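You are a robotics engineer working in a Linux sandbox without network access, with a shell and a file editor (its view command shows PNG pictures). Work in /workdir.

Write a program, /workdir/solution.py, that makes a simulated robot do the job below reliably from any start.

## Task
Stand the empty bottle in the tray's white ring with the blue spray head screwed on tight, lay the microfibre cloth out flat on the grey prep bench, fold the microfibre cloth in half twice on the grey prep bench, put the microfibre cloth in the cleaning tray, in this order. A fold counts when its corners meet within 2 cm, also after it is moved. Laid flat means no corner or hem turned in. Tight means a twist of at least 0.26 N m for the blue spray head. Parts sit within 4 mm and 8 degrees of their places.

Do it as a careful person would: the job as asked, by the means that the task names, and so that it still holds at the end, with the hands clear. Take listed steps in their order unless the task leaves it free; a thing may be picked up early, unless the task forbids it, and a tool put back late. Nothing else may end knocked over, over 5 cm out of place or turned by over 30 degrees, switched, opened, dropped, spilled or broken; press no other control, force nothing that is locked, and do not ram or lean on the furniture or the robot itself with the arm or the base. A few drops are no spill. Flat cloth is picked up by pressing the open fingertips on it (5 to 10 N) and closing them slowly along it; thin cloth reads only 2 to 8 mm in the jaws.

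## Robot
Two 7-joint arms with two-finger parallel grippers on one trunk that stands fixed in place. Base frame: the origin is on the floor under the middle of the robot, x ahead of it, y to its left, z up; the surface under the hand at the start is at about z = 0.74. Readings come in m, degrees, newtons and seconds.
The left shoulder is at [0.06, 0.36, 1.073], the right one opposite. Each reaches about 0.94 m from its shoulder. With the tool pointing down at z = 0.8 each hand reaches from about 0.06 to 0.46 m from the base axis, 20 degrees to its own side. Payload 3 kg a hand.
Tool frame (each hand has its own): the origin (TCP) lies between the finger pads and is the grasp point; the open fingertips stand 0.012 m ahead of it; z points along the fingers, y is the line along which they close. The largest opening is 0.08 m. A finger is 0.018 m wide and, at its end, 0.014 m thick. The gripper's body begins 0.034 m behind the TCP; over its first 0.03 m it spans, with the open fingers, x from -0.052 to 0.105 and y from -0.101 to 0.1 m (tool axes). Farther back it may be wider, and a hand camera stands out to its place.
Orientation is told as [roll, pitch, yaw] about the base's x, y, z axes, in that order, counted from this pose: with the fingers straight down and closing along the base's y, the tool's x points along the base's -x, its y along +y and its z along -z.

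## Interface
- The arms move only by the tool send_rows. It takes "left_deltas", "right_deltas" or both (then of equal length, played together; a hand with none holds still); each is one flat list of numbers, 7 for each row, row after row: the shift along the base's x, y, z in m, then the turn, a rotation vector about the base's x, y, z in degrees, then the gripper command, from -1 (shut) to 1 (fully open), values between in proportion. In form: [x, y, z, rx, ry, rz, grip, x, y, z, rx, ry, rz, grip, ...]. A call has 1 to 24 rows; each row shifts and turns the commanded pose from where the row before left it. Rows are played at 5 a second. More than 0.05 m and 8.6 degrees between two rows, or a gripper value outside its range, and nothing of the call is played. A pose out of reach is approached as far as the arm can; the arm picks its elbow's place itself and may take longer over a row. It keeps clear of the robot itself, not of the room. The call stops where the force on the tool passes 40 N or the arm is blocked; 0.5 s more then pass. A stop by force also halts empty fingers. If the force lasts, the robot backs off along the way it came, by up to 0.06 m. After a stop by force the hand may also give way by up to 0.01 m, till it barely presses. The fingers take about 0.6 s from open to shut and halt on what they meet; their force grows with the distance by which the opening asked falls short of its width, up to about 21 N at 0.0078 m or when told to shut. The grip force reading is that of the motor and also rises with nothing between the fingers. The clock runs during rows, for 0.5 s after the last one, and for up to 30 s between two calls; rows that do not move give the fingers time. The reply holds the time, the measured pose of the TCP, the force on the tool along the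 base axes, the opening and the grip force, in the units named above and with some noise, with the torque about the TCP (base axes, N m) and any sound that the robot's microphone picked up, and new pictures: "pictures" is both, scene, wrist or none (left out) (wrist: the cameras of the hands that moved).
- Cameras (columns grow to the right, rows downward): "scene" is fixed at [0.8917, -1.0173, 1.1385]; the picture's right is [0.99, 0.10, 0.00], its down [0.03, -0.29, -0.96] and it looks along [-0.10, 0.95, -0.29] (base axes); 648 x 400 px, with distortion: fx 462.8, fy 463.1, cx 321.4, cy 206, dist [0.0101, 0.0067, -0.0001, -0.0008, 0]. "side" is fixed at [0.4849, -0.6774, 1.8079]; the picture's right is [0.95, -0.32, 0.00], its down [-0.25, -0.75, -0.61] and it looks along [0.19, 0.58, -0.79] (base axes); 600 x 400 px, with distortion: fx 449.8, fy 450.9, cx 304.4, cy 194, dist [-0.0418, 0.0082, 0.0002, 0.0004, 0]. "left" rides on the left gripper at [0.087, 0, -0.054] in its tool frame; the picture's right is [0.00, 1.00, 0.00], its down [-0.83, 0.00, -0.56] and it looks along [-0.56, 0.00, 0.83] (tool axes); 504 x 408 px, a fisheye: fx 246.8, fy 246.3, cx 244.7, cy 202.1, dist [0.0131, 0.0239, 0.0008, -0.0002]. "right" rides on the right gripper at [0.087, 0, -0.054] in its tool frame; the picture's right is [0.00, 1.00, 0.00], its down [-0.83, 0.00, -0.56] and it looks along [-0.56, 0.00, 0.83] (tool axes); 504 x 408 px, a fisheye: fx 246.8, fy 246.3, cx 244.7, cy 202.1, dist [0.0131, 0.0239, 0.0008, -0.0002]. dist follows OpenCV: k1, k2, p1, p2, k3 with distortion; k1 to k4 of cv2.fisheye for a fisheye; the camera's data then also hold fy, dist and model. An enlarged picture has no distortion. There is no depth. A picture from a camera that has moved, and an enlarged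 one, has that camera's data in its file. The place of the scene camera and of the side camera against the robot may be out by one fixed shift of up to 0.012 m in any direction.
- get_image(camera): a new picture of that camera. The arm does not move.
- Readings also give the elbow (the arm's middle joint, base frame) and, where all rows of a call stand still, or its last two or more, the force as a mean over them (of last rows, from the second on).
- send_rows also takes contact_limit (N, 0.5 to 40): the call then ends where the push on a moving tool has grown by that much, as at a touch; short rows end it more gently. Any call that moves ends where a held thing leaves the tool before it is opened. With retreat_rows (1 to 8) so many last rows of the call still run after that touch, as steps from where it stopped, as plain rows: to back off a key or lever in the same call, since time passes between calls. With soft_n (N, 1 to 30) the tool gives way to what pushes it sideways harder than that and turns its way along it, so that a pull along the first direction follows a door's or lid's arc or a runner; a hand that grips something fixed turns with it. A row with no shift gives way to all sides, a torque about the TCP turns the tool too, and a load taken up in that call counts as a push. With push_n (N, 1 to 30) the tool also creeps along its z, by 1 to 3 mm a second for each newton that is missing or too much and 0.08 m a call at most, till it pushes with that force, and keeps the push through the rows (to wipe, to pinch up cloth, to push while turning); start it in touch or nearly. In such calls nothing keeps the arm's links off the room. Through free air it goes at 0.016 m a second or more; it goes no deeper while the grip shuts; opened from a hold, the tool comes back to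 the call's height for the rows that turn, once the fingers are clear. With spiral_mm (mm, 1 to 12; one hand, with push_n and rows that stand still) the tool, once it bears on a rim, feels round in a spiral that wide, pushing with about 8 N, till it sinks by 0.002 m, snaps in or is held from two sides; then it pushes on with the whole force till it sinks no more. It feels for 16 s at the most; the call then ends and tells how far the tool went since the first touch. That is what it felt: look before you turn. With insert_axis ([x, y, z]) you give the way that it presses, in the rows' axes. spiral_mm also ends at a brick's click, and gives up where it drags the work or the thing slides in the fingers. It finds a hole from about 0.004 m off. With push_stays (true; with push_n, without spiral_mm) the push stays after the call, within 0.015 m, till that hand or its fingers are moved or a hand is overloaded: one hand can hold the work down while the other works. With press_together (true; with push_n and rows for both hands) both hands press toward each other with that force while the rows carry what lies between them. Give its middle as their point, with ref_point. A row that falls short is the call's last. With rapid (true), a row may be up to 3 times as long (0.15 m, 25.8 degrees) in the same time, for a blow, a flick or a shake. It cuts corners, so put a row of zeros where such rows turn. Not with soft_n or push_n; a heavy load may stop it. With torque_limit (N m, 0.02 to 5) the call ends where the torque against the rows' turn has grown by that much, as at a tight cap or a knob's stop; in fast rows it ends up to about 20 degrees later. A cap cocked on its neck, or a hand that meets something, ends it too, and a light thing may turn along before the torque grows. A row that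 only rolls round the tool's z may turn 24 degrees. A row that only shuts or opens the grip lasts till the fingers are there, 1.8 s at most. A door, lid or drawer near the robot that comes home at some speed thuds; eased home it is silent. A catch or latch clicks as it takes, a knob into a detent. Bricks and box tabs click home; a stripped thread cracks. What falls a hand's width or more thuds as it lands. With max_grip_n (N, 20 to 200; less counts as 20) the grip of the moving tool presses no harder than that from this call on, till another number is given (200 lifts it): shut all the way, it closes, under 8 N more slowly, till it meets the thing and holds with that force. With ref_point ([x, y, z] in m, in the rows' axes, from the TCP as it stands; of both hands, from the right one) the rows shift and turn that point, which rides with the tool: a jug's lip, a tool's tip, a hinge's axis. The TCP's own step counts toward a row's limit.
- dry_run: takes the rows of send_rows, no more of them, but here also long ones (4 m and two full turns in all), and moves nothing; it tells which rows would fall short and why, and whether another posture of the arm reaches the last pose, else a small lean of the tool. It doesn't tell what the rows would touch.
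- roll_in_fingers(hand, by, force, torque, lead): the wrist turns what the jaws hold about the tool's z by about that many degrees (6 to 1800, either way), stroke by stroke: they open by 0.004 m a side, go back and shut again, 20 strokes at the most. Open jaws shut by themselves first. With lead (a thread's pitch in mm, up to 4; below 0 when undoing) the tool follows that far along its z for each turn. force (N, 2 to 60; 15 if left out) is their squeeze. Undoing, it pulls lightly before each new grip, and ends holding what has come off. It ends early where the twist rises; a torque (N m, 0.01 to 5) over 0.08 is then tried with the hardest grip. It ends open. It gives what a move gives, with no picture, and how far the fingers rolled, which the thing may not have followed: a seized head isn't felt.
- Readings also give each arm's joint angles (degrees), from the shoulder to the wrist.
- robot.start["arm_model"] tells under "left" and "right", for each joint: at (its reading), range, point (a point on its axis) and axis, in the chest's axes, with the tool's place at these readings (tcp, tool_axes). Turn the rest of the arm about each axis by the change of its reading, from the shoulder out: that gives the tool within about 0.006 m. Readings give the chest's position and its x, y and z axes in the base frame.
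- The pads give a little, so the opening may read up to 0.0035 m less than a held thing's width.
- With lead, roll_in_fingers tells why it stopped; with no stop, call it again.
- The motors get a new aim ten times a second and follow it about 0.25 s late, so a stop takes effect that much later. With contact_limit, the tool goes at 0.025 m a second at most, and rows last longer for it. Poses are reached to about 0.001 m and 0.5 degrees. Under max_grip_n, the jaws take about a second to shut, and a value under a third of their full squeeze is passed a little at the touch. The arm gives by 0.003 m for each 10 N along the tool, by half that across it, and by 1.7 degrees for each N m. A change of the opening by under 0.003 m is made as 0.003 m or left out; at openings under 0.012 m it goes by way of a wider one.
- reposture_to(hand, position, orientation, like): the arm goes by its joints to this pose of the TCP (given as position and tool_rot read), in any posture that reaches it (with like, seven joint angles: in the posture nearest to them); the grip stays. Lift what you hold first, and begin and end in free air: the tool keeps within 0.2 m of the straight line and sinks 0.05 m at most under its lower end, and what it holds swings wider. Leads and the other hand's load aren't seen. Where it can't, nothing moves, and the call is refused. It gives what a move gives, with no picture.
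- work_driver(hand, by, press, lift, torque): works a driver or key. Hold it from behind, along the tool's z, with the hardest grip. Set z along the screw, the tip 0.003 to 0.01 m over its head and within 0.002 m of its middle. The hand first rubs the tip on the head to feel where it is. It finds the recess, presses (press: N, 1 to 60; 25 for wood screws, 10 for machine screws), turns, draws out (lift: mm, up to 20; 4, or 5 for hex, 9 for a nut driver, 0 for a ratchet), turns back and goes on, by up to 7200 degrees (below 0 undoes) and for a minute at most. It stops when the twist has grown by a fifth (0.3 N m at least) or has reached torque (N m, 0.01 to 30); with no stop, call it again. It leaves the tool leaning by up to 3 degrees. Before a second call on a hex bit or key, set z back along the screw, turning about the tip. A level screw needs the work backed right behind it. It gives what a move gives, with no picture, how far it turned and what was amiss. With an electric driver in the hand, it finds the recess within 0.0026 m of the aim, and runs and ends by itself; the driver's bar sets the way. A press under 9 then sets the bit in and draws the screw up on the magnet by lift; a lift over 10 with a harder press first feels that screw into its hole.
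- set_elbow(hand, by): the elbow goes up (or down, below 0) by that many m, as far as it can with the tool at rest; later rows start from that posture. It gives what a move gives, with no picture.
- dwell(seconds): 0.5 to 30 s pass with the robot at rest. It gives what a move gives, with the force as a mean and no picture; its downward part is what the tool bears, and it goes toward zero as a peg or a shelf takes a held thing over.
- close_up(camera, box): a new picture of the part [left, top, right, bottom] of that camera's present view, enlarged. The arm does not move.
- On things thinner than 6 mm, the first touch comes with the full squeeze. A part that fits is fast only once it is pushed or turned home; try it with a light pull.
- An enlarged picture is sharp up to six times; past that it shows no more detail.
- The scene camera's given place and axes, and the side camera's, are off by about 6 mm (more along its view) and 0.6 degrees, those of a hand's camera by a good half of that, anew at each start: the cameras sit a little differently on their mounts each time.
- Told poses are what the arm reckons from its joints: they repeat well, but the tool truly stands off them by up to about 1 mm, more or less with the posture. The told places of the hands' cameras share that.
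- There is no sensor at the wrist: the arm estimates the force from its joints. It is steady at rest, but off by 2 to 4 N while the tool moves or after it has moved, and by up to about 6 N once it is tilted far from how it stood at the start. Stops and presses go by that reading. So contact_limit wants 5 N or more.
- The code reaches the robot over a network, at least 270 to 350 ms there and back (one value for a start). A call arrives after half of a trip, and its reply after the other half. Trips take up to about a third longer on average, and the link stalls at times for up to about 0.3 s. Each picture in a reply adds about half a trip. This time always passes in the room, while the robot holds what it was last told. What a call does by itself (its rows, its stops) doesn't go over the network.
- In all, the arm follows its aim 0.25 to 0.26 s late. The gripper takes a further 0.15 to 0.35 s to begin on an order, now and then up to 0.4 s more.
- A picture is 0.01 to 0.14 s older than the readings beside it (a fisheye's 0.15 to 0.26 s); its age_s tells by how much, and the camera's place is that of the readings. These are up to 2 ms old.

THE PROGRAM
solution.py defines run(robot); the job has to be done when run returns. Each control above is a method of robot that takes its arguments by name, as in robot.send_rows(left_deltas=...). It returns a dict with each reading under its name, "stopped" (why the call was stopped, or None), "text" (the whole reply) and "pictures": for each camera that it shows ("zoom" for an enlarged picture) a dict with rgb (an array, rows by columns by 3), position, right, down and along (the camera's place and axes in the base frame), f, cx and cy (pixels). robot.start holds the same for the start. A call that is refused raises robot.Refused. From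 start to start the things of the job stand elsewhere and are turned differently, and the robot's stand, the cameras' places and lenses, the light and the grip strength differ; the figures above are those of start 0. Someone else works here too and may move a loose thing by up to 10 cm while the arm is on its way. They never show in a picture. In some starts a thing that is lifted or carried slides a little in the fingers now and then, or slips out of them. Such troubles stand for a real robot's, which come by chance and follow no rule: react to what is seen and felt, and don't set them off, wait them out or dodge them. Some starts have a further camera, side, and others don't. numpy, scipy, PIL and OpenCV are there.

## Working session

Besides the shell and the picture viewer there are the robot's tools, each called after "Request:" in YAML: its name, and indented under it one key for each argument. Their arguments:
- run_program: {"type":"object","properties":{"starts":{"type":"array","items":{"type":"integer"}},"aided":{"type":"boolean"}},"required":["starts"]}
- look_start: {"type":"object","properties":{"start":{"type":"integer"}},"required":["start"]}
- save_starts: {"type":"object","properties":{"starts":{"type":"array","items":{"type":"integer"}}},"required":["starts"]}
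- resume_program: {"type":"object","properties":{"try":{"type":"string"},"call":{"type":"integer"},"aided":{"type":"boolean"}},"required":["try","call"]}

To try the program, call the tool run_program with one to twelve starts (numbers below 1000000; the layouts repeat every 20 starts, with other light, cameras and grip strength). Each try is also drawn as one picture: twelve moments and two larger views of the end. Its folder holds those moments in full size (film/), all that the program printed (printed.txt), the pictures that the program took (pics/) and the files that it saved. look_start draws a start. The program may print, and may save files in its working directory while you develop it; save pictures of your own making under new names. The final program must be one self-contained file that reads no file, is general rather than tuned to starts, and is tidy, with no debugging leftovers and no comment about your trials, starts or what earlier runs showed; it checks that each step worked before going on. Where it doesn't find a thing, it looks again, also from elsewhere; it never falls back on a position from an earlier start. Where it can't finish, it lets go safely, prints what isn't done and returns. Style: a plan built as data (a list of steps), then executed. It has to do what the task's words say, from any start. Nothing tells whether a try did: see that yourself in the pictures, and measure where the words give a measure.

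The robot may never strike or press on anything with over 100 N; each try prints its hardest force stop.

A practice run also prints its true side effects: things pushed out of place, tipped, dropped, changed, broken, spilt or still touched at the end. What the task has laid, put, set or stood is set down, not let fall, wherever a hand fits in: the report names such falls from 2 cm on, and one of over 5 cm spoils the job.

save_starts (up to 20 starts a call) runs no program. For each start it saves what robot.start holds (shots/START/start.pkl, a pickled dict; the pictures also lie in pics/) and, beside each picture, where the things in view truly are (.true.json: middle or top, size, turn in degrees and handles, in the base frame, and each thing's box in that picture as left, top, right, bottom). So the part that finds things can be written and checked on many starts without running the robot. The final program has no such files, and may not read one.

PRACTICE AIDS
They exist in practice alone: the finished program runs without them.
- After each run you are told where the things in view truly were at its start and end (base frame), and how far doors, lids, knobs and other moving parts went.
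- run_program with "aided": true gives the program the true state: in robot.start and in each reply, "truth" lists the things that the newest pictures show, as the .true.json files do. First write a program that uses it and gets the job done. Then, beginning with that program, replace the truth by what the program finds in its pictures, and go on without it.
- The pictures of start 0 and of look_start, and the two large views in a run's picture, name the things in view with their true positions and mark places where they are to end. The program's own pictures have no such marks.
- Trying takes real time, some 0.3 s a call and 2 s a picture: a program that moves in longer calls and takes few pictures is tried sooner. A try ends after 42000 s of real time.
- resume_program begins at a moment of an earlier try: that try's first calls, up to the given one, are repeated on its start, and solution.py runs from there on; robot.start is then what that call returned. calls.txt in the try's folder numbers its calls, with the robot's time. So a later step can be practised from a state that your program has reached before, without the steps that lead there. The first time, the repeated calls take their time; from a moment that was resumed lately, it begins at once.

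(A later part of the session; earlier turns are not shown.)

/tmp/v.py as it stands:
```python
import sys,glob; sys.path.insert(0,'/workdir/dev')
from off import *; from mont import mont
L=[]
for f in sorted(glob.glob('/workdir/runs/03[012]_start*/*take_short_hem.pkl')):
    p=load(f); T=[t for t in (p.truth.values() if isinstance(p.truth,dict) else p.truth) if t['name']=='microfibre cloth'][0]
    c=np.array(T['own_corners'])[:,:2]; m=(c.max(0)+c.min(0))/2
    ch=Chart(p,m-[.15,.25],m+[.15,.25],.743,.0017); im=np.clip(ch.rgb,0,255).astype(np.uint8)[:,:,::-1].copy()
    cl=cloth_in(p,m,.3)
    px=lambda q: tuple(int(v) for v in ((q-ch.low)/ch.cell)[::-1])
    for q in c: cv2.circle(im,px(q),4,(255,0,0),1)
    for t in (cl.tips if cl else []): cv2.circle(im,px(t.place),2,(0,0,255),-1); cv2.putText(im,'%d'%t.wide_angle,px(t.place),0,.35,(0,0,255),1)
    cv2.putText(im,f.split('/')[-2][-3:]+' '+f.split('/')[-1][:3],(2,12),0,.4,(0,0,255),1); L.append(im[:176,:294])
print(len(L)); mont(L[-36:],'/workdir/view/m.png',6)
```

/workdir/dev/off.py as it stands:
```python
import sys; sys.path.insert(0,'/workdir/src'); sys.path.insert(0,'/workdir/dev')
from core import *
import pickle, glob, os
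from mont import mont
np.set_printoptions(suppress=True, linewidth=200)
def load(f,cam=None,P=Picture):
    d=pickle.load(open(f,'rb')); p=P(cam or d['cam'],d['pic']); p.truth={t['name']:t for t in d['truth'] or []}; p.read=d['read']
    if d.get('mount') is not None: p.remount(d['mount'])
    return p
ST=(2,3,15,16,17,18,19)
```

```bash
cd /workdir; ls; ls src dev; wc -l src/*; cat dev/x3.py; cat dev/v.py; cat dev/hook.py
```

```text
dev
pics
runs
shots
solution.py
src
start0
view
dev:
__pycache__
base.py
build.py
core.py
counter
ed.py
fast.py
hook.py
kin.py
lg.py
mock.py
mont.py
moved.py
off.py
q
r_fold.py
rep.py
resume.py
rig2.py
stage.py
v.py
v2.py
x1.py
x2.py
x3.py

src:
a_geom.py
b_see.py
c_body.py
d_bottle.py
e_cloth.py
f_plan.py
  219 src/a_geom.py
  266 src/b_see.py
  249 src/c_body.py
  396 src/d_bottle.py
  517 src/e_cloth.py
   89 src/f_plan.py
 1736 total

# ================= parallel experiment
def _rel(job, tag):
    _state(job.body); c = np.array(_truth['microfibre cloth']['own_corners']); c[:, 2] -= .74
    h, d = _gaps(); away, across = job.cloth.away, job.cloth.across
    if away[0] < 0.7: away, across = np.array([1., 0]), np.array([0, 1.])
    R = np.array([[*away, 0], [*across, 0], [0, 0, 1]]); c = c[_order[0]] @ R.T
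    if tag.startswith('f1'): s = ' '.join(_mm([*(c[a] - c[b])[:2], c[a][2], c[b][2]]) for a, b in ((1, 0), (3, 2)))
    else: s = 'z%d ' % round(c[0][2] * 1000) + ' '.join(_mm([*(c[a] - c[0])[:2], c[a][2]]) for a in (1, 3, 2)) + ' xy %d 3d %d' % (h.max(), d.max())
    _log('##', tag, 't%d' % job.body.readings['time'], s, 'top%d' % (_truth['microfibre cloth']['top_z'] * 1000 - 740), 'd%.0f b%.0f a%.0f' % (job.cloth.depth * 1000, job.cloth.breadth * 1000, bearing(job.cloth.away)))
_order = [None]
def _note_order(job):
    _state(job.body); c = np.array(_truth['microfibre cloth']['own_corners'])[:, :2]
    _order[0] = [int(np.argmin(np.linalg.norm(c - job.cloth.corners[k], axis=1))) for k in (3, 1, 2, 0)]   # far right, near right, far left, near left
def _zoom(job, hand, point, half):
    p = job.body.picture(hand); job.body.picture(hand, p.box_round(p.pixels(np.array([point + d for d in ([half, half, 0], [-half, -half, 0], [half, -half, 0], [-half, half, 0])]))))
def _views(job, ways):
    corner = job.cloth.box[3] + 0.01 * (job.cloth.across - job.cloth.away)
    for d, h, yaw in ways:
        with suppress(Trouble):
            job.body.travel(left=overlooking('left', corner + d, h, yaw)); _zoom(job, 'left', at(corner, 0.75), 0.03)
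_closing = close_on_cloth
def close_on_cloth(job, holds, pinch):
    _closing(job, holds, pinch)
    if pinch.inset != TIP_PINCH.inset:
        h = list(holds)[0]; job.body.picture(h, [185, 225, 305, 345])
def _around(i, before, tag, after=lambda job: 0):
    s = PLAN[i]
    def _do(job):
        before(job)
        try: s.do(job)
        except Exception: _rel(job, tag + ' FAILED'); raise
        _rel(job, tag); after(job)
    PLAN[i] = s._replace(do=_do)
def _b1(job):
    _note_order(job); _log('## flat t%d' % job.body.readings['time'], _truth['microfibre cloth']['lies_open'], _V)
_slide = slide_beside_tray
def slide_beside_tray(job):
    if _SLIDE: _slide(job); _rel(job, 'slid')
def _roll(job):
    b, c = job.body, job.cloth
    _views(job, [((-0.02, -0.02), 0.22, -20), ((-0.02, -0.13), 0.2, 0)])
    for by in (0.008, -0.008):
        spot = c.box[2] - 0.035 * c.away - 0.022 * c.across
        spot[0] = min(spot[0], job.ring[0] - 0.072)
        with suppress(Trouble):
            b.travel(left=To(at(spot, 0.83), pointing_down(0), 0.0))
            b.move(left=[To(at(spot, 0.80)), To(at(spot, 0.777), rows=2), wait(2), To(at(spot + by * c.across, 0.777), rows=2), wait(2), To(at(spot + by * c.across, 0.85))])
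            b.picture('left'); _rel(job, 'rolled %d' % (by * 1000))
_i = len(PLAN) - 4
_around(_i, _b1, 'f1'); _around(_i + 1, lambda job: 0, 'f2', lambda job: _views(job, [((0, 0), 0.2, -90), ((0, -0.12), 0.18, 0), ((0.07, -0.07), 0.18, -150)]))
_around(_i + 2, lambda job: 0, 'tray', _roll)
_mv0 = Body.move
class _Late(BaseException): pass
def _mv1(self, *a, **k):
    if self.readings['time'] > _CAP: raise _Late
    return _mv0(self, *a, **k)
Body.move = _mv1
_run = run
def run(robot):
    try: _run(robot)
    except _Late: print('time cap')
_CAP = 360
_V = (_S % 3, _S % 4, _S // 3 % 4)
HEM_PINCH, FOLD_AT, FOLD_END = [(Pinch(0.008, 0.04, 0.757, 6, 3), 0.03, 0.01), (Pinch(0.005, 0.034, 0.757, 6, 4), 0.018, 0.008), (Pinch(0.025, 0.038, 0.757, 7, 0), 0.03, 0.018)][_V[0]]
EDGE_PINCH, REFOLD_TILT = [(Pinch(0.012, 0.046, 0.757, 8, 10, -180), 0), (Pinch(0.012, 0.046, 0.757, 8, 10, -180), 25), (Pinch(0.018, 0.046, 0.757, 8, 10, -180), 25), (Pinch(0.010, 0.04, 0.757, 8, 8, -180), 25)][_V[1]]
STOW_HEIGHT, STOW_TILT = [(0.795, 0), (0.825, 30), (0.85, 0), (0.85, 40)][_V[2]]
_SLIDE = _S % 6 != 5


# ================= development logging
import os, pickle, sys, traceback
_S = int(os.getcwd().split('start')[-1]) if 'start' in os.getcwd() else 0
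_truth = {}; _n = [0]; _job = [None]
def _log(*a):
    with open('log.txt', 'a') as f: print(*a, file=f)
def _mm(v): return '(' + ' '.join('%d' % round(x * 1000) for x in v) + ')'
def _state(b):
    for t in b.readings.get('truth') or []: _truth[t['name']] = t
    r = b.readings; out = []
    for h in HANDS: out.append('%s%s y%d w%.1f' % (h[0].upper(), _mm(b.place(h)), yaw_of(h, b.place(h), b.frame(h)), b.width(h) * 1000))
    if 'bottle' not in b.posts:
        out.append('T%.2f/%.2f' % (r['left_torque'][2], r['right_torque'][2]))
        for k, n in (('b', 'empty spray bottle'), ('h', 'blue spray head')):
            if n in _truth: t = _truth[n]; out.append('%s%s y%d t%d' % (k, _mm(t['centre']), t['yaw'], t['tilt']))
    elif 'microfibre cloth' in _truth:
        t = _truth['microfibre cloth']; out.append(' '.join(_mm(np.array(c) - [0, 0, .74]) for c in t['own_corners']) + ' %s top%d' % (t['lies_open'], t['top_z'] * 1000 - 740))
    return ' '.join(out)
def _who():
    return '/'.join([f.name for f in traceback.extract_stack() if f.filename == __file__ and not f.name.startswith(('_', '<')) and f.name not in ('run', 'move_both', 'sight', 'travel')][-2:])
_move, _picture, _init = Body.move, Body.picture, Job.__init__
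def _jinit(self, robot): _init(self, robot); _job[0] = self
def _mv(self, *a, **k):
    try: return _move(self, *a, **k)
    finally:
        r = self.readings
        ex = [l[:160] for l in r['text'].split('\n') if not l.startswith(('time', 'left_', 'right_', 'left j', 'right j', 'chest', 'taken'))]
        _log('%.0f' % r['time'], _who(), _state(self), *ex)
def _pic(self, camera, box=None):
    p = _picture(self, camera, box); r = self.readings; _n[0] += 1; name = '%03d_%s' % (_n[0], _who().split('/')[-1]); st = _state(self)
    pickle.dump({'pic': r['pictures'][camera if box is None else 'zoom'], 'truth': list(_truth.values()), 'cam': camera, 'mount': self.mounts[camera].error if camera in self.mounts else None,
                 'read': {k: v for k, v in r.items() if k not in ('pictures', 'arm_model')}}, open(name + '.pkl', 'wb'))
    cv2.imwrite(name + '.jpg', r['pictures'][camera if box is None else 'zoom']['rgb'][:, :, ::-1])
    if box is None: _log('%.0f' % r['time'], 'PIC', name, camera)
    return p
Body.move, Body.picture, Job.__init__ = _mv, _pic, _jinit
def _wrap(name, show):
    f = globals()[name]
    def _g(*a, **k):
        v = f(*a, **k); _log('   >', name, show(v)); return v
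    globals()[name] = _g
_wrap('fit_pose', lambda v: '%s %s %.2f' % (np.round(v[0][:3] * 1000, 1), np.round(v[0][3:], 1), v[1] * 1000)) if 0 else None
_wrap('see_head', lambda v: '%s %s' % (np.round(v[:3] * 1000, 1), np.round(v[3:], 1)))
_wrap('head_in_hand', lambda v: '%s %s' % (np.round(v[:3] * 1000, 1), np.round(v[3:], 1)))
_wrap('see_bottle', lambda v: np.round(v * 1000, 1)); _wrap('fit_ring', lambda v: np.round(v * 1000, 1)); _wrap('corner_in', _mm); _wrap('cinch', lambda v: '%.2f' % v)
_wrap('see_cloth', lambda c: 'd%.0f b%.0f s%.2f gaps%s corners %s' % (c.depth * 1000, c.breadth * 1000, c.spread, _mm(np.linalg.norm(c.corners - c.box, axis=1)), ' '.join(map(_mm, c.corners))))
def _gaps():
    c = np.array(_truth['microfibre cloth']['own_corners']); D = c[:, None] - c[None]
    return np.linalg.norm(D[..., :2], axis=-1) * 1000, np.linalg.norm(D, axis=-1) * 1000
def _step(s):
    def _do(job):
        _log('==', s.what)
        try: s.do(job)
        except Exception as e: _log('!!', repr(e)); raise
        t = job.body.readings['time']
        if 'microfibre cloth' in _truth:
            h, d = _gaps()
            if s.do is lay_flat: print('flat t%d open %s' % (t, _truth['microfibre cloth']['lies_open']))
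            if s.do is fold_once: print('fold1', np.sort(h, 1)[:, 1].round().astype(int)[[0, 2]], np.sort(d, 1)[:, 1].max().round())
            if s.do in (fold_again, stow_cloth): print(s.do.__name__, 't%d xy %d 3d %d' % (t, h.max(), d.max()))
    _do.__name__ = s.do.__name__
    return _do
_dos = {s.do: _step(s) for s in PLAN}
PLAN[:] = [s._replace(do=_dos[s.do], again_from=_dos[s.again_from]) for s in PLAN]
```

```bash
cd /workdir; cat src/e_cloth.py
```

```text
# ---------------------------------------------------------------- handling cloth

# How a piece of cloth is pinched: how far inside its edge, how wide the fingers start, the height of the tool,
# the push in newtons, the tilt that lets the outer finger down to the bench beside the edge, and a yaw to prefer.
Pinch = namedtuple('Pinch', 'inset opening height push tilt yaw', defaults=(None,))
# Where it is pinched: a tip of its outline, the offset from there along the edge, and the way out over that edge.
Hold = namedtuple('Hold', 'tip offset outward')
TIP_PINCH = Pinch(0.013, 0.044, 0.757, 6, 3)
DEEP_PINCH = Pinch(0.034, 0.05, 0.757, 7, 0)
HEM_PINCH = Pinch(0.008, 0.04, 0.757, 6, 3)
EDGE_PINCH = Pinch(0.012, 0.046, 0.757, 8, 10, -180)
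SPINE_PINCH = Pinch(0.015, 0.06, 0.762, 8, 5)
HEAP_PINCH = Pinch(0.0, 0.06, 0.785, 6, 0)
LOOK_HEIGHT = 0.87
CORNER_INSET = 0.012
FOLD_AT, FOLD_SHORT, FOLD_SHIFT, FOLD_END = 0.03, -0.001, 0.01, 0.01
REFOLD_AT, REFOLD_SHORT, REFOLD_SHIFT, REFOLD_TILT = 0.07, 0.0, 0.007, 25
STOW_HEIGHT, STOW_TILT = 0.82, 30
ABREAST = {'left': -90, 'right': 90}


def see_cloth(job, near, height=0.36):
    """Looks down on the cloth until the whole of it is in view."""
    for attempt in range(4):
        hand = 'left' if near[1] > -0.06 else 'right'
        yaw = -90 if hand == 'left' else 90
        travel_alone(job, **{hand: overlooking(hand, near, height, yaw if attempt % 2 == 0 else yaw / 4)})
        job.cloth = cloth_in(job.body.picture(hand), near, 0.32)
        if job.cloth and job.cloth.whole:
            return job.cloth
        near, height = (job.cloth or find_cloth(job)).middle, 0.42
    raise Trouble('the cloth cannot be seen as a whole')


def find_cloth(job):
    def largest(pictures):
        found = [cloth_in(picture, np.array([0.55, 0.1]), np.array([0.4, 0.62])) for picture in pictures if picture.fisheye]
        return [max(filter(None, found), key=lambda cloth: cloth.spread, default=None)]

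    return search(job, 'the cloth', largest)[0]


def tray_side(job):
    """The y at which the tray begins."""
    return job.tray.middle[1] - TRAY_HALF @ np.abs(job.tray.along[::-1])


def outside_tray(job, places):
    """How far these places lie outside the tray's rim."""
    along = job.tray.along
    return (np.abs((places - job.tray.middle) @ np.stack([along, leftward(along)], 1)) - TRAY_HALF).max(-1)


def has_room(job, hand, place, outward, pinch):
    """Whether both fingers come down on the bench or on the tray's floor, and within the hand's own part of the bench."""
    fingers = place[:2] + np.outer([-1, 1], outward) * (pinch.opening / 2 + 0.014)
    rim = outside_tray(job, fingers)
    return (place[0] > job.edge + 0.01 and (rim.min() > 0 or rim.max() < -0.025)
            and (hand == 'left' or place[1] < tray_side(job) - 0.075))


def pinch_pose(job, hand, hold, pinch):
    """The pose in which a hand can pinch there, its fingers closing across the edge; None if there is none.

    The wrist leans along the edge where the place is far off, or where the other hand holds the cloth close by.
    """
    outward = hold.outward
    place = at(hold.tip + hold.offset + outward * (TIPS_AHEAD * np.sin(np.radians(pinch.tilt)) - pinch.inset), pinch.height)
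    handy = yaw_closing_along(hand, place, outward) if pinch.yaw is None else nearest_turn(bearing(outward) + 90, pinch.yaw, 180)
    excess, way = beyond_reach(hand, place + WRIST_BEHIND_TOOL * (UP + at(outward, 0) * np.sin(np.radians(pinch.tilt))))
    neighbours = [job.body.place(other)[:2] - place[:2] for other in job.carried
                  if other != hand and distance(job.body.place(other)[:2], place[:2]) < 0.26]
    sideways = leftward(outward) * np.sign(leftward(outward) @ (neighbours + [way])[0] or 1)
    lean = max(np.degrees(excess / WRIST_BEHIND_TOOL / max(0.3, sideways @ way)), 14 * len(neighbours))
    if lean > 18 or excess < -0.04 or not has_room(job, hand, place, outward, pinch):
        return None
    place[2] += 0.03 * np.sin(np.radians(pinch.tilt)) + 0.008 * np.sin(np.radians(lean))
    for yaw in (handy, handy - 180, handy + 180):
        frame = turned(at(-leftward(sideways) * lean + leftward(outward) * pinch.tilt, 0)) @ pointing_down(yaw)
        if abs(yaw - middle_yaw(hand, place)) < 150 and job.body.clearance(place, frame) > 0.015:
            return To(place, frame)
    return None


def pinch_poses(job, holds, pinch):
    poses = {hand: pinch_pose(job, hand, hold, pinch) for hand, hold in holds.items()}
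    if not all(poses.values()):
        raise Trouble('the cloth lies where a hand cannot take it')
    return poses


def can_pinch(job, holds, pinch):
    return all(pinch_pose(job, hand, hold, pinch) for hand, hold in holds.items())


def hover(job, holds, pinch):
    travel_alone(job, **{hand: To(at(pose.place, LOOK_HEIGHT), pose.frame, OPEN)
                         for hand, pose in pinch_poses(job, holds, pinch).items()})


def close_on_cloth(job, holds, pinch):
    """Presses the open fingertips on the cloth and shuts them slowly."""
    body = job.body
    body.move(step=0.03, **{hand: [To(pose.place + 0.07 * UP, pose.frame, pinch.opening), To(pose.place + 0.012 * UP), wait(1),
                                   To(pose.place, rows=3), wait(1)] for hand, pose in pinch_poses(job, holds, pinch).items()})
    settling, sink = wait(10 if pinch is HEAP_PINCH else 2), 0.002 * UP * (pinch.tilt > 3)
    job.carried.update(dict.fromkeys(holds, 'cloth'))
    if body.move(push_n=pinch.push, may_stop=True,
                 **{hand: [settling, To(body.aim(hand)[0] - sink, opening=SHUT, rows=5, ramp=True), wait(2)] for hand in holds}):
        body.move(**{hand: To(opening=SHUT, rows=4) for hand in holds})


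def cloth_round(picture, near, within):
    if not (part := cloth_in(picture, near, within)):
        raise Trouble('the cloth is not where it was')
    return part


def tip_in(picture, near, within=0.045):
    """The tip of the outline that is most like a corner at this place."""
    tips = [tip for tip in cloth_round(picture, near, within + 0.05).tips if distance(tip.place, near) < within]
    if not tips:
        raise Trouble('the cloth is not where it was')
    return min(tips, key=lambda tip: distance(tip.place, near) + max(tip.angle, 100) / 2000).place


def corner_in(picture, hold):
    """The corner of a hold as this picture shows it: by its tip where the hold is close to that, else by its edges."""
    length = np.linalg.norm(hold.offset)
    if length < 0.04:
        return tip_in(picture, hold.tip)
    return cloth_round(picture, hold.tip + hold.offset / 2, length / 2 + 0.05).corner_of(hold)


def pinch_cloth(job, holds, pinch):
    """Pinches the cloth with one hand or both, after a look from close by. A hand that misses takes more cloth next time.

    Returns the holds as they were found to be.
    """
    body, holds, missing = job.body, dict(holds), list(holds)
    wider = pinch._replace(inset=pinch.inset + 0.005, opening=pinch.opening + 0.006, tilt=max(pinch.tilt, 5))
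    for pinch in (pinch, wider, DEEP_PINCH._replace(height=pinch.height, yaw=pinch.yaw)):
        hover(job, {hand: holds[hand] for hand in missing}, pinch)
        for hand in missing:
            holds[hand] = holds[hand]._replace(tip=corner_in(body.picture(hand), holds[hand]))
        close_on_cloth(job, {hand: holds[hand] for hand in missing}, pinch)
        missing = [hand for hand in missing if body.width(hand) < 0.001]
        if not missing:
            return holds
        body.move(**{hand: To(body.place(hand) + 0.02 * UP) for hand in missing})
    raise Trouble('the cloth does not come between the fingers')


def check_cloth_held(job):
    for hand in job.carried:
        if job.body.width(hand) < 0.001:
            raise Trouble(f'the {hand} hand has no hold of the cloth')


def release_cloth(job, hands, opening=0.03):
    """Opens the fingers a little, draws them straight back and rises."""
    backs = {hand: job.body.aim(hand)[0] - 0.03 * job.body.aim(hand)[1][:, 2] for hand in hands}
    job.body.move(**{hand: [To(opening=opening, rows=4), To(back), To(back + 0.08 * UP)] for hand, back in backs.items()})
    for hand in hands:
        job.carried.pop(hand, None)


def abreast(x, y, z, span, yaws=ABREAST, splay=0, **details):
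    """Waypoints for both hands side by side, a span apart, with the wrists splayed by an angle."""
    return [tilted(leaning(hand, at([x, y] + OWN_SIDE[hand] * span / 2, z), yaws[hand], **details), OWN_SIDE[hand], splay)
            for hand in HANDS]


def move_both(job, pairs, step):
    job.body.move(left=[pair[0] for pair in pairs], right=[pair[1] for pair in pairs], step=step)
    check_cloth_held(job)


def laying_place(job):
    """The middle of the near hem of the cloth laid out between the stand and the tray."""
    y = min(job.stand[1] + 0.275, tray_side(job) - 0.172)
    return np.array([max(job.edge + 0.025, 0.37), y])


# ---------------------------------------------------------------- laying the cloth flat

def is_flat(cloth):
    return (cloth.depth > CLOTH_LENGTH - 0.011 and cloth.breadth > CLOTH_WIDTH - 0.008 and cloth.spread > 0.95
            and np.linalg.norm(cloth.corners - cloth.box, axis=1).max() < 0.012)


def corner_holds(cloth, far, inset):
    """How both hands take the near or the far hem of the spread cloth, this far from its corners."""
    corners = cloth.corners[2:] if far else cloth.corners[:2]
    across = unit(corners[0] - corners[1])
    outward = leftward(across) * (-1 if far else 1)
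    return {hand: Hold(corner, -side * across * inset, outward) for hand, corner, side in zip(HANDS, corners, (1, -1))}


def can_take_abreast(job, holds):
    """Whether both hands can pinch there with their cameras to the outside."""
    return can_pinch(job, holds, TIP_PINCH) and all(abs(yaw_of(hand, *pose[:2]) - ABREAST[hand]) < 50
                                                    for hand, pose in pinch_poses(job, holds, TIP_PINCH).items())


def best_hem(job, cloth):
    """The holds on the short hem whose corners lie most open, if the cloth is spread well enough to have one."""
    if cloth.spread < 0.6 or cloth.depth < cloth.breadth or abs(bearing(cloth.away)) > 40:
        return None
    choices = []
    for far in (False, True):
        holds = corner_holds(cloth, far, CORNER_INSET)
        tips = [cloth.tip_near(hold.tip, 0.01) for hold in holds.values()]
        span = distance(holds['left'].tip, holds['right'].tip)
        if all(tips) and 0.2 < span < 0.275 and can_take_abreast(job, holds):
            flaw = sum(max(abs(tip.angle - 92) - 12, 0) for tip in tips) + 1000 * max(CLOTH_WIDTH - 0.008 - span, 0)
            choices.append((flaw + 5 * far, far, holds))
    return min(choices)[2] if choices else None


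def lay_down(job, span):
    """Lets the cloth hang from two corners of a short hem and draws it out over the bench."""
    x, y = laying_place(job)
    far = x + CLOTH_LENGTH - 0.023
    slack = min(distance(job.body.place('left'), job.body.place('right')), span)
    move_both(job, [abreast(x - 0.05, y, 1.11, slack), [wait(1)] * 2], step=0.05)
    if job.body.move(contact_limit=8, may_stop=True, **dict(zip(HANDS, abreast(x - 0.05, y, 1.11, span)))):
        span = slack
    move_both(job, [abreast(x - 0.05, y, 1.085, span), abreast(x - 0.01, y, 1.045, span, step=0.03),
                    abreast(far - 0.07, y, 0.81, span), abreast(far, y, 0.768, span, step=0.03)], step=0.04)
    release_cloth(job, HANDS, 0.025)
    return see_cloth(job, np.array([x + CLOTH_LENGTH / 2, y]))


def lay_by_hem(job, holds):
    body = job.body
    pinch_cloth(job, holds, TIP_PINCH)
    span = min(distance(body.place('left'), body.place('right')) - 0.004, CLOTH_WIDTH - 0.036)
    x, y = laying_place(job)
    middle = (body.place('left') + body.place('right')) / 2
    inward = np.sign(x + CLOTH_LENGTH / 2 - middle[0])
    move_both(job, [[To(body.place(hand) + [0.02 * inward, 0, 0.05], rows=2) for hand in HANDS],
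                    abreast(middle[0] + 0.08 * inward, (middle[1] + y) / 2, 1.0, span)], step=0.05)
    return lay_down(job, span)


def tip_hold(job, hand, tips):
    """How a hand takes the first of these tips that it can get at: along its middle line, or as near to that as there is room."""
    for tip in tips:
        for turn in (0, 20, -20, 40, -40):
            outward = heading(bearing(tip.outward) + turn)
            holds = {hand: Hold(tip.place, (outward - tip.outward) * TIP_PINCH.inset, outward)}
            if can_pinch(job, holds, TIP_PINCH):
                return holds
    return None


def take_tip(job, hand, tips):
    holds = tip_hold(job, hand, tips)
    if not holds:
        raise Trouble('no corner of the cloth can be taken')
    pinch_cloth(job, holds, TIP_PINCH)


def fetch_cloth(job, cloth):
    """The left hand takes the cloth by its middle and brings it to where the right one can get at it."""
    body = job.body
    inner = sorted(((place + cloth.middle) / 2 for place in cloth.outline[::40]), key=lambda place: distance(place, cloth.middle))
    choices = ({'left': Hold(place, np.zeros(2), heading(angle))} for place in [cloth.middle] + inner for angle in (90, 0, 45, -45))
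    if not (holds := next((holds for holds in choices if can_pinch(job, holds, HEAP_PINCH)), None)):
        raise Trouble('the cloth lies where no hand can take it')
    hover(job, holds, HEAP_PINCH)
    close_on_cloth(job, holds, HEAP_PINCH)
    here, (x, y), yaw = body.place('left'), laying_place(job), body.yaw('left')
    path = [at(here, 0.9), (here[0], (3 * here[1] + y) / 4, 1.05), (x + 0.06, y, 1.05), (x + 0.06, y - 0.12, 0.79)]
    body.move(left=[leaning('left', np.array(place), yaw) for place in path], step=0.04)
    release_cloth(job, ['left'], 0.04)
    return see_cloth(job, np.array([x + 0.06, y - 0.03]))


def trail_from_right_hand(job):
    """Hangs the cloth from the right hand and trails it out, which shows the corner farthest from the one held."""
    body = job.body
    x, y = min(max(job.edge + 0.13, 0.38), job.stand[0] - 0.11), job.stand[1] - 0.26
    here = body.place('right')
    yaw = nearest_turn(0, body.yaw('right'), 180)
    path = [(here[0], here[1], 0.81), (x, (2 * here[1] + y + 0.58) / 3, 1.03), (x, y + 0.58, 1.19)]
    travel_alone(job)
    body.move(right=[leaning('right', np.array(place), yaw) for place in path] + [wait(3)], step=0.05)
    path = [(x, y + 0.57, 1.165), (x, y + 0.47, 1.115), (x, y + 0.14, 0.82), (x, y, 0.775)]
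    body.move(right=[leaning('right', np.array(place), yaw) for place in path], step=0.04)
    check_cloth_held(job)
    spot = np.array([x + 0.03, y + 0.3])
    travel_alone(job, left=overlooking('left', spot, 0.36, -20))
    job.cloth = cloth_in(body.picture('left'), spot, 0.3)
    if not job.cloth:
        raise Trouble('the cloth is not to be seen')
    held = body.place('right')[:2]
    return sorted((tip for tip in job.cloth.tips if distance(tip.place, held) > 0.15), key=lambda tip: -distance(tip.place, held))


def find_diagonal(job, tips):
    """Takes one tip after another in the right hand until the opposite corner shows, and takes that in the left."""
    for attempt in range(9):
        if tips:
            take_tip(job, 'right', tips)
        fresh, tips = bool(tips), trail_from_right_hand(job)
        reach = distance(tips[0].place, job.body.place('right')[:2]) if tips else 0
        if reach > (0.36 if fresh else 0.325) and tip_hold(job, 'left', tips[:1]):
            return take_tip(job, 'left', tips[:1])
        if tip_hold(job, 'right', tips) and (reach < 0.28 or not fresh):
            release_cloth(job, ['right'])
            tips = tips[attempt % 3 // 2:] + tips
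        else:
            tips = []
    raise Trouble('the cloth does not hang open')


def lay_doubled(job):
    """Draws the diagonal between the hands taut and lays the cloth down doubled on it, its free corners pointing away."""
    body = job.body
    yaws = {hand: nearest_turn(0, body.yaw(hand), 180) for hand in HANDS}
    start = (body.place('left') + body.place('right')) / 2
    span = min(distance(body.place('left'), body.place('right')), 0.36)
    x = min(max(job.edge + 0.04, 0.35), job.stand[0] - 0.225)
    middle = np.array([x + 0.045, min(job.stand[1] + 0.19, tray_side(job) - 0.24)])
    line = unit([max(0.09, 0.43 - x), 0.37])

    def over_ends(ahead, z):
        return [leaning(hand, at(middle + line * side * span / 2 + [ahead, 0], z), yaws[hand]) for hand, side in zip(HANDS, (1, -1))]

    move_both(job, [[To(at(body.place(hand), 0.82)) for hand in HANDS], abreast(start[0], (start[1] + middle[1]) / 2, 1.0, span, yaws),
                    over_ends(0.21, 1.0), [wait(1)] * 2], step=0.05)
    span = 0.4
    body.move(contact_limit=7, may_stop=True, **dict(zip(HANDS, over_ends(0.21, 1.0))))
    span = distance(body.place('left'), body.place('right')) - 0.012
    move_both(job, [over_ends(0.2, 0.96), over_ends(0.07, 0.825), over_ends(0, 0.77)], step=0.035)
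    return {hand: body.place(hand)[:2] for hand in HANDS}


def take_short_hem(job, ends):
    """Of the doubled cloth, one hand keeps an end and the other takes the free corner that lies a short hem from it."""
    body = job.body
    release_cloth(job, ['right'])
    spot = (ends['left'] + ends['right']) / 2 + [0.1, -0.04]
    travel_alone(job, right=overlooking('right', spot, 0.38, 30))
    job.cloth = cloth_round(body.picture('right'), spot, 0.3)
    for keeper, taker in (HANDS, HANDS[::-1]):
        peaks = [tip for tip in job.cloth.tips if tip.wide_angle < 125 and (tip.place - ends[keeper]) @ leftward(unit(ends['right'] - ends['left'])) > 0.08
                 and 0.16 < distance(tip.place, ends[keeper]) < min(0.255, distance(tip.place, ends[taker]))]
        if tip_hold(job, taker, peaks):
            break
    else:
        raise Trouble('no corner of the doubled cloth lies free')
    if keeper not in job.carried:
        release_cloth(job, [taker])
        outward = unit(ends[keeper] - job.cloth.outline.mean(0))
        take_tip(job, keeper, [Tip(ends[keeper] + 0.02 * outward, outward, 90, 90)])
    aside = leaning(keeper, at(body.place(keeper), 0.795), bearing(peaks[0].place - ends[keeper]))
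    body.move(**{keeper: [To(aside.place), tilted(aside, OWN_SIDE[keeper], 22)]})
    take_tip(job, taker, peaks)


def open_out(job, cloth):
    """From a heap to a short hem in both hands, by way of a diagonal, and from there flat on the bench."""
    body = job.body
    tips = sorted(cloth.tips, key=lambda tip: distance(tip.place, laying_place(job)) + tip.angle / 1500)
    if not tip_hold(job, 'right', tips):
        return fetch_cloth(job, cloth)
    find_diagonal(job, tips)
    take_short_hem(job, lay_doubled(job))
    x, y = laying_place(job)
    span = np.clip(distance(body.place('left'), body.place('right')), 0.19, 0.21)
    move_both(job, [[To(at(body.place(hand), 0.83), body.aim(hand)[1]) for hand in HANDS],
                    abreast(x + 0.05, y, 1.0, span, splay=18)], step=0.05)
    return lay_down(job, CLOTH_WIDTH - 0.026)


def lay_flat(job):
    """Lays the cloth by a hem where it shows one; where it shows none, or that keeps failing, opens it out afresh."""
    cloth = see_cloth(job, (job.cloth or find_cloth(job)).middle)
    for _ in range(8):
        near_hem = cloth.corners[:2].mean(0)
        if is_flat(cloth) and distance(near_hem, laying_place(job)) < 0.06 and abs(bearing(cloth.away)) < 12:
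            job.lays_by_hem = 0
            return
        holds = best_hem(job, cloth) if job.lays_by_hem < 3 else None
        job.lays_by_hem = job.lays_by_hem + 1 if holds else 0
        cloth = lay_by_hem(job, holds) if holds else open_out(job, cloth)
    raise Trouble('the cloth does not come to lie flat')


# ---------------------------------------------------------------- folding and stowing

def arc(hand, start, end, yaw, rise, stations):
    """Waypoints along the way from start to end, given as (share of the way, share of the rise, extra height)."""
    return [leaning(hand, at(start + (end - start) * way, 0.757 + share * rise + extra), yaw)
            for way, share, extra in stations]


def is_folded(cloth, depth, breadth):
    return abs(cloth.depth - depth) < 0.03 and abs(cloth.breadth - breadth) < 0.03


def fold_once(job):
    """Both hands carry the near hem over to the far one, whose corners are sighted again from the top of the arc."""
    body, cloth = job.body, job.cloth
    pinch_cloth(job, corner_holds(cloth, False, FOLD_AT), HEM_PINCH)
    starts = {hand: body.tips(hand)[:2] for hand in HANDS}
    yaws = {hand: body.yaw(hand) for hand in HANDS}
    far = dict(zip(HANDS, cloth.corners[2:]))
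    rise = 0.135 - HEM_PINCH.inset
    body.move(step=0.035, **{hand: arc(hand, starts[hand], starts[hand] + cloth.away * (CLOTH_LENGTH - 0.05), yaws[hand], rise,
                                       ((0.08, 0, 0.035), (0.3, 0.8, 0), (0.5, 1, 0))) + [wait(1)] for hand in HANDS})
    check_cloth_held(job)
    far = {hand: tip_in(body.picture(hand), far[hand] - 0.015 * cloth.away) for hand in HANDS}
    middle, across = (far['left'] + far['right']) / 2, unit(far['left'] - far['right'])
    away = -leftward(across)
    half_span = (starts['left'] - starts['right']) @ across / 2 + 0.001
    paths = {}
    for hand, side in zip(HANDS, (1, -1)):
        overhang = CLOTH_LENGTH - (far[hand] - starts[hand]) @ away
        end = middle - away * (overhang + FOLD_SHORT) + across * (side * half_span - FOLD_SHIFT)
        paths[hand] = arc(hand, starts[hand], end, nearest_turn(bearing(across), yaws[hand], 180), rise,
                          ((0.7, 0.8, 0), (0.92, 0, 0.025 + FOLD_END), (1, 0, FOLD_END))) + [wait(1)]
    body.move(step=0.035, **paths)
    check_cloth_held(job)
    release_cloth(job, HANDS, 0.025)
    if not is_folded(see_cloth(job, middle - away * CLOTH_LENGTH / 4, 0.3), CLOTH_LENGTH / 2, CLOTH_WIDTH):
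        raise Trouble('the corners of the first fold do not meet')


def end_holds(cloth):
    """Where the doubled cloth's left end is to be pinched, and the place across from that on its right end."""
    holds = [Hold(cloth.corners[2], -cloth.away * REFOLD_AT, cloth.across), Hold(cloth.corners[3], -cloth.away * REFOLD_AT, -cloth.across)]
    return [hold._replace(tip=cloth.corner_of(hold)) for hold in holds]


def lift_left_end(job, hold, pinch):
    """Pinches the left end of the doubled cloth and lifts it half way over. If a layer stays behind, lays it back."""
    body, across = job.body, hold.outward
    corner = pinch_cloth(job, {'left': hold}, pinch)['left'].tip
    start = body.tips('left')[:2]
    path = arc('left', start, start - across * (CLOTH_WIDTH - 0.05), body.yaw('left'), 0.102,
               ((0, 0, 0.008), (0.08, 0, 0.032), (0.3, 0.85, 0), (0.5, 1, 0)))
    body.move(left=path[1:] + [wait(1)], step=0.03)
    picture = body.picture('left')
    spot = corner + 0.012 * (leftward(across) - across)
    if body.width('left') > 0.001 and yellow(Chart(picture, spot - 0.005, spot + 0.005, BENCH, 0.001).rgb).mean() < 0.3:
        return start, corner, picture
    body.move(left=path[-2::-1], step=0.03, may_stop=True)
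    release_cloth(job, ['left'], 0.04)
    return None


def fold_again(job):
    """The left hand carries the left end over to the right one, which is sighted again from the top of the arc."""
    body, cloth = job.body, job.cloth
    for deeper in (0, 0.004, 0.008):
        left_end, right_end = end_holds(cloth)
        if lifted := lift_left_end(job, left_end, EDGE_PINCH._replace(inset=EDGE_PINCH.inset + deeper)):
            break
        cloth = see_cloth(job, cloth.middle, 0.3)
    else:
        raise Trouble('the lower layer does not come between the fingers')
    start, left_corner, picture = lifted
    across, away = cloth.across, cloth.away
    corner = corner_in(picture, right_end._replace(tip=right_end.tip + 0.01 * across))
    overhang = (left_corner - right_end.tip - start + corner) @ across
    end = corner - away * (REFOLD_AT - REFOLD_SHIFT) + across * (overhang + REFOLD_SHORT)
    path = arc('left', start, end, body.yaw('left'), 0.102, ((0.7, 0.85, 0), (0.92, 0, 0.042), (1, 0, 0.018 + REFOLD_TILT / 5000)))
    body.move(left=[tilted(goal, -across, REFOLD_TILT * share) for goal, share in zip(path, (0.5, 1, 1))] + [wait(1)], step=0.03)
    check_cloth_held(job)
    release_cloth(job, ['left'], 0.04)
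    if not is_folded(see_cloth(job, corner - away * CLOTH_LENGTH / 4 + across * CLOTH_WIDTH / 4, 0.28), CLOTH_LENGTH / 2, CLOTH_WIDTH / 2):
        raise Trouble('the corners of the second fold do not meet')


def slide_beside_tray(job):
    """Presses on the folded cloth with the open fingers and slides it along the bench until it is level with its place."""
    body, cloth = job.body, job.cloth
    along = job.tray.along
    yaw = nearest_turn(bearing(cloth.across), -90, 180)
    start = cloth.middle - 0.015 * cloth.across
    end = start + along * ((job.tray.middle - start) @ along - 0.022)
    travel_alone(job, left=leaning('left', at(start, 0.82), yaw, opening=OPEN))
    body.move(left=[To(at(start, 0.775)), To(at(start, 0.764), rows=2), wait(2),
                    To(at(end, 0.764), pointing_down(nearest_turn(bearing(along) + 90, yaw, 180))), wait(2), To(at(end, 0.83))], step=0.02)
    see_cloth(job, end, 0.28)


def draw_into_tray(job):
    """The left hand draws the folded cloth by its spine over the bench and the rim, and lays it beside the bottle."""
    body, cloth = job.body, job.cloth
    along, across = job.tray.along, leftward(job.tray.along)
    pinch_cloth(job, {'left': Hold(cloth.box[0], cloth.away * cloth.depth / 2, cloth.across)}, SPINE_PINCH)
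    start = body.place('left')[:2]
    end = job.tray.middle - along * 0.022 + across * 0.066
    yaw = nearest_turn(bearing(along), body.yaw('left'), 180)
    path = [(start + 0.005 * cloth.across, body.place('left')[2] + 0.008, 0), (end - across * 0.243, 0.775, 0),
            (end - across * 0.198, STOW_HEIGHT, 1), (end - across * 0.045, STOW_HEIGHT, 1), (end - across * 0.015, 0.79, 0.3), (end, 0.772, 0)]
    body.move(left=[tilted(leaning('left', at(place, z), yaw), -across, STOW_TILT * share) for place, z, share in path] + [wait(1)], step=0.03)
    check_cloth_held(job)
    release_cloth(job, ['left'], 0.04)


def stow_cloth(job):
    see_tray(job)
    slide_beside_tray(job)
    draw_into_tray(job)
    job.cloth = cloth_round(see_tray(job), job.tray.middle, 0.3)
    if not is_folded(job.cloth, CLOTH_LENGTH / 2 + 0.01, CLOTH_WIDTH / 2 + 0.01):
        raise Trouble('the cloth has come undone')
    if outside_tray(job, job.cloth.outline).max() > 0.003:
        raise Trouble('the cloth hangs over the rim of the tray')
```

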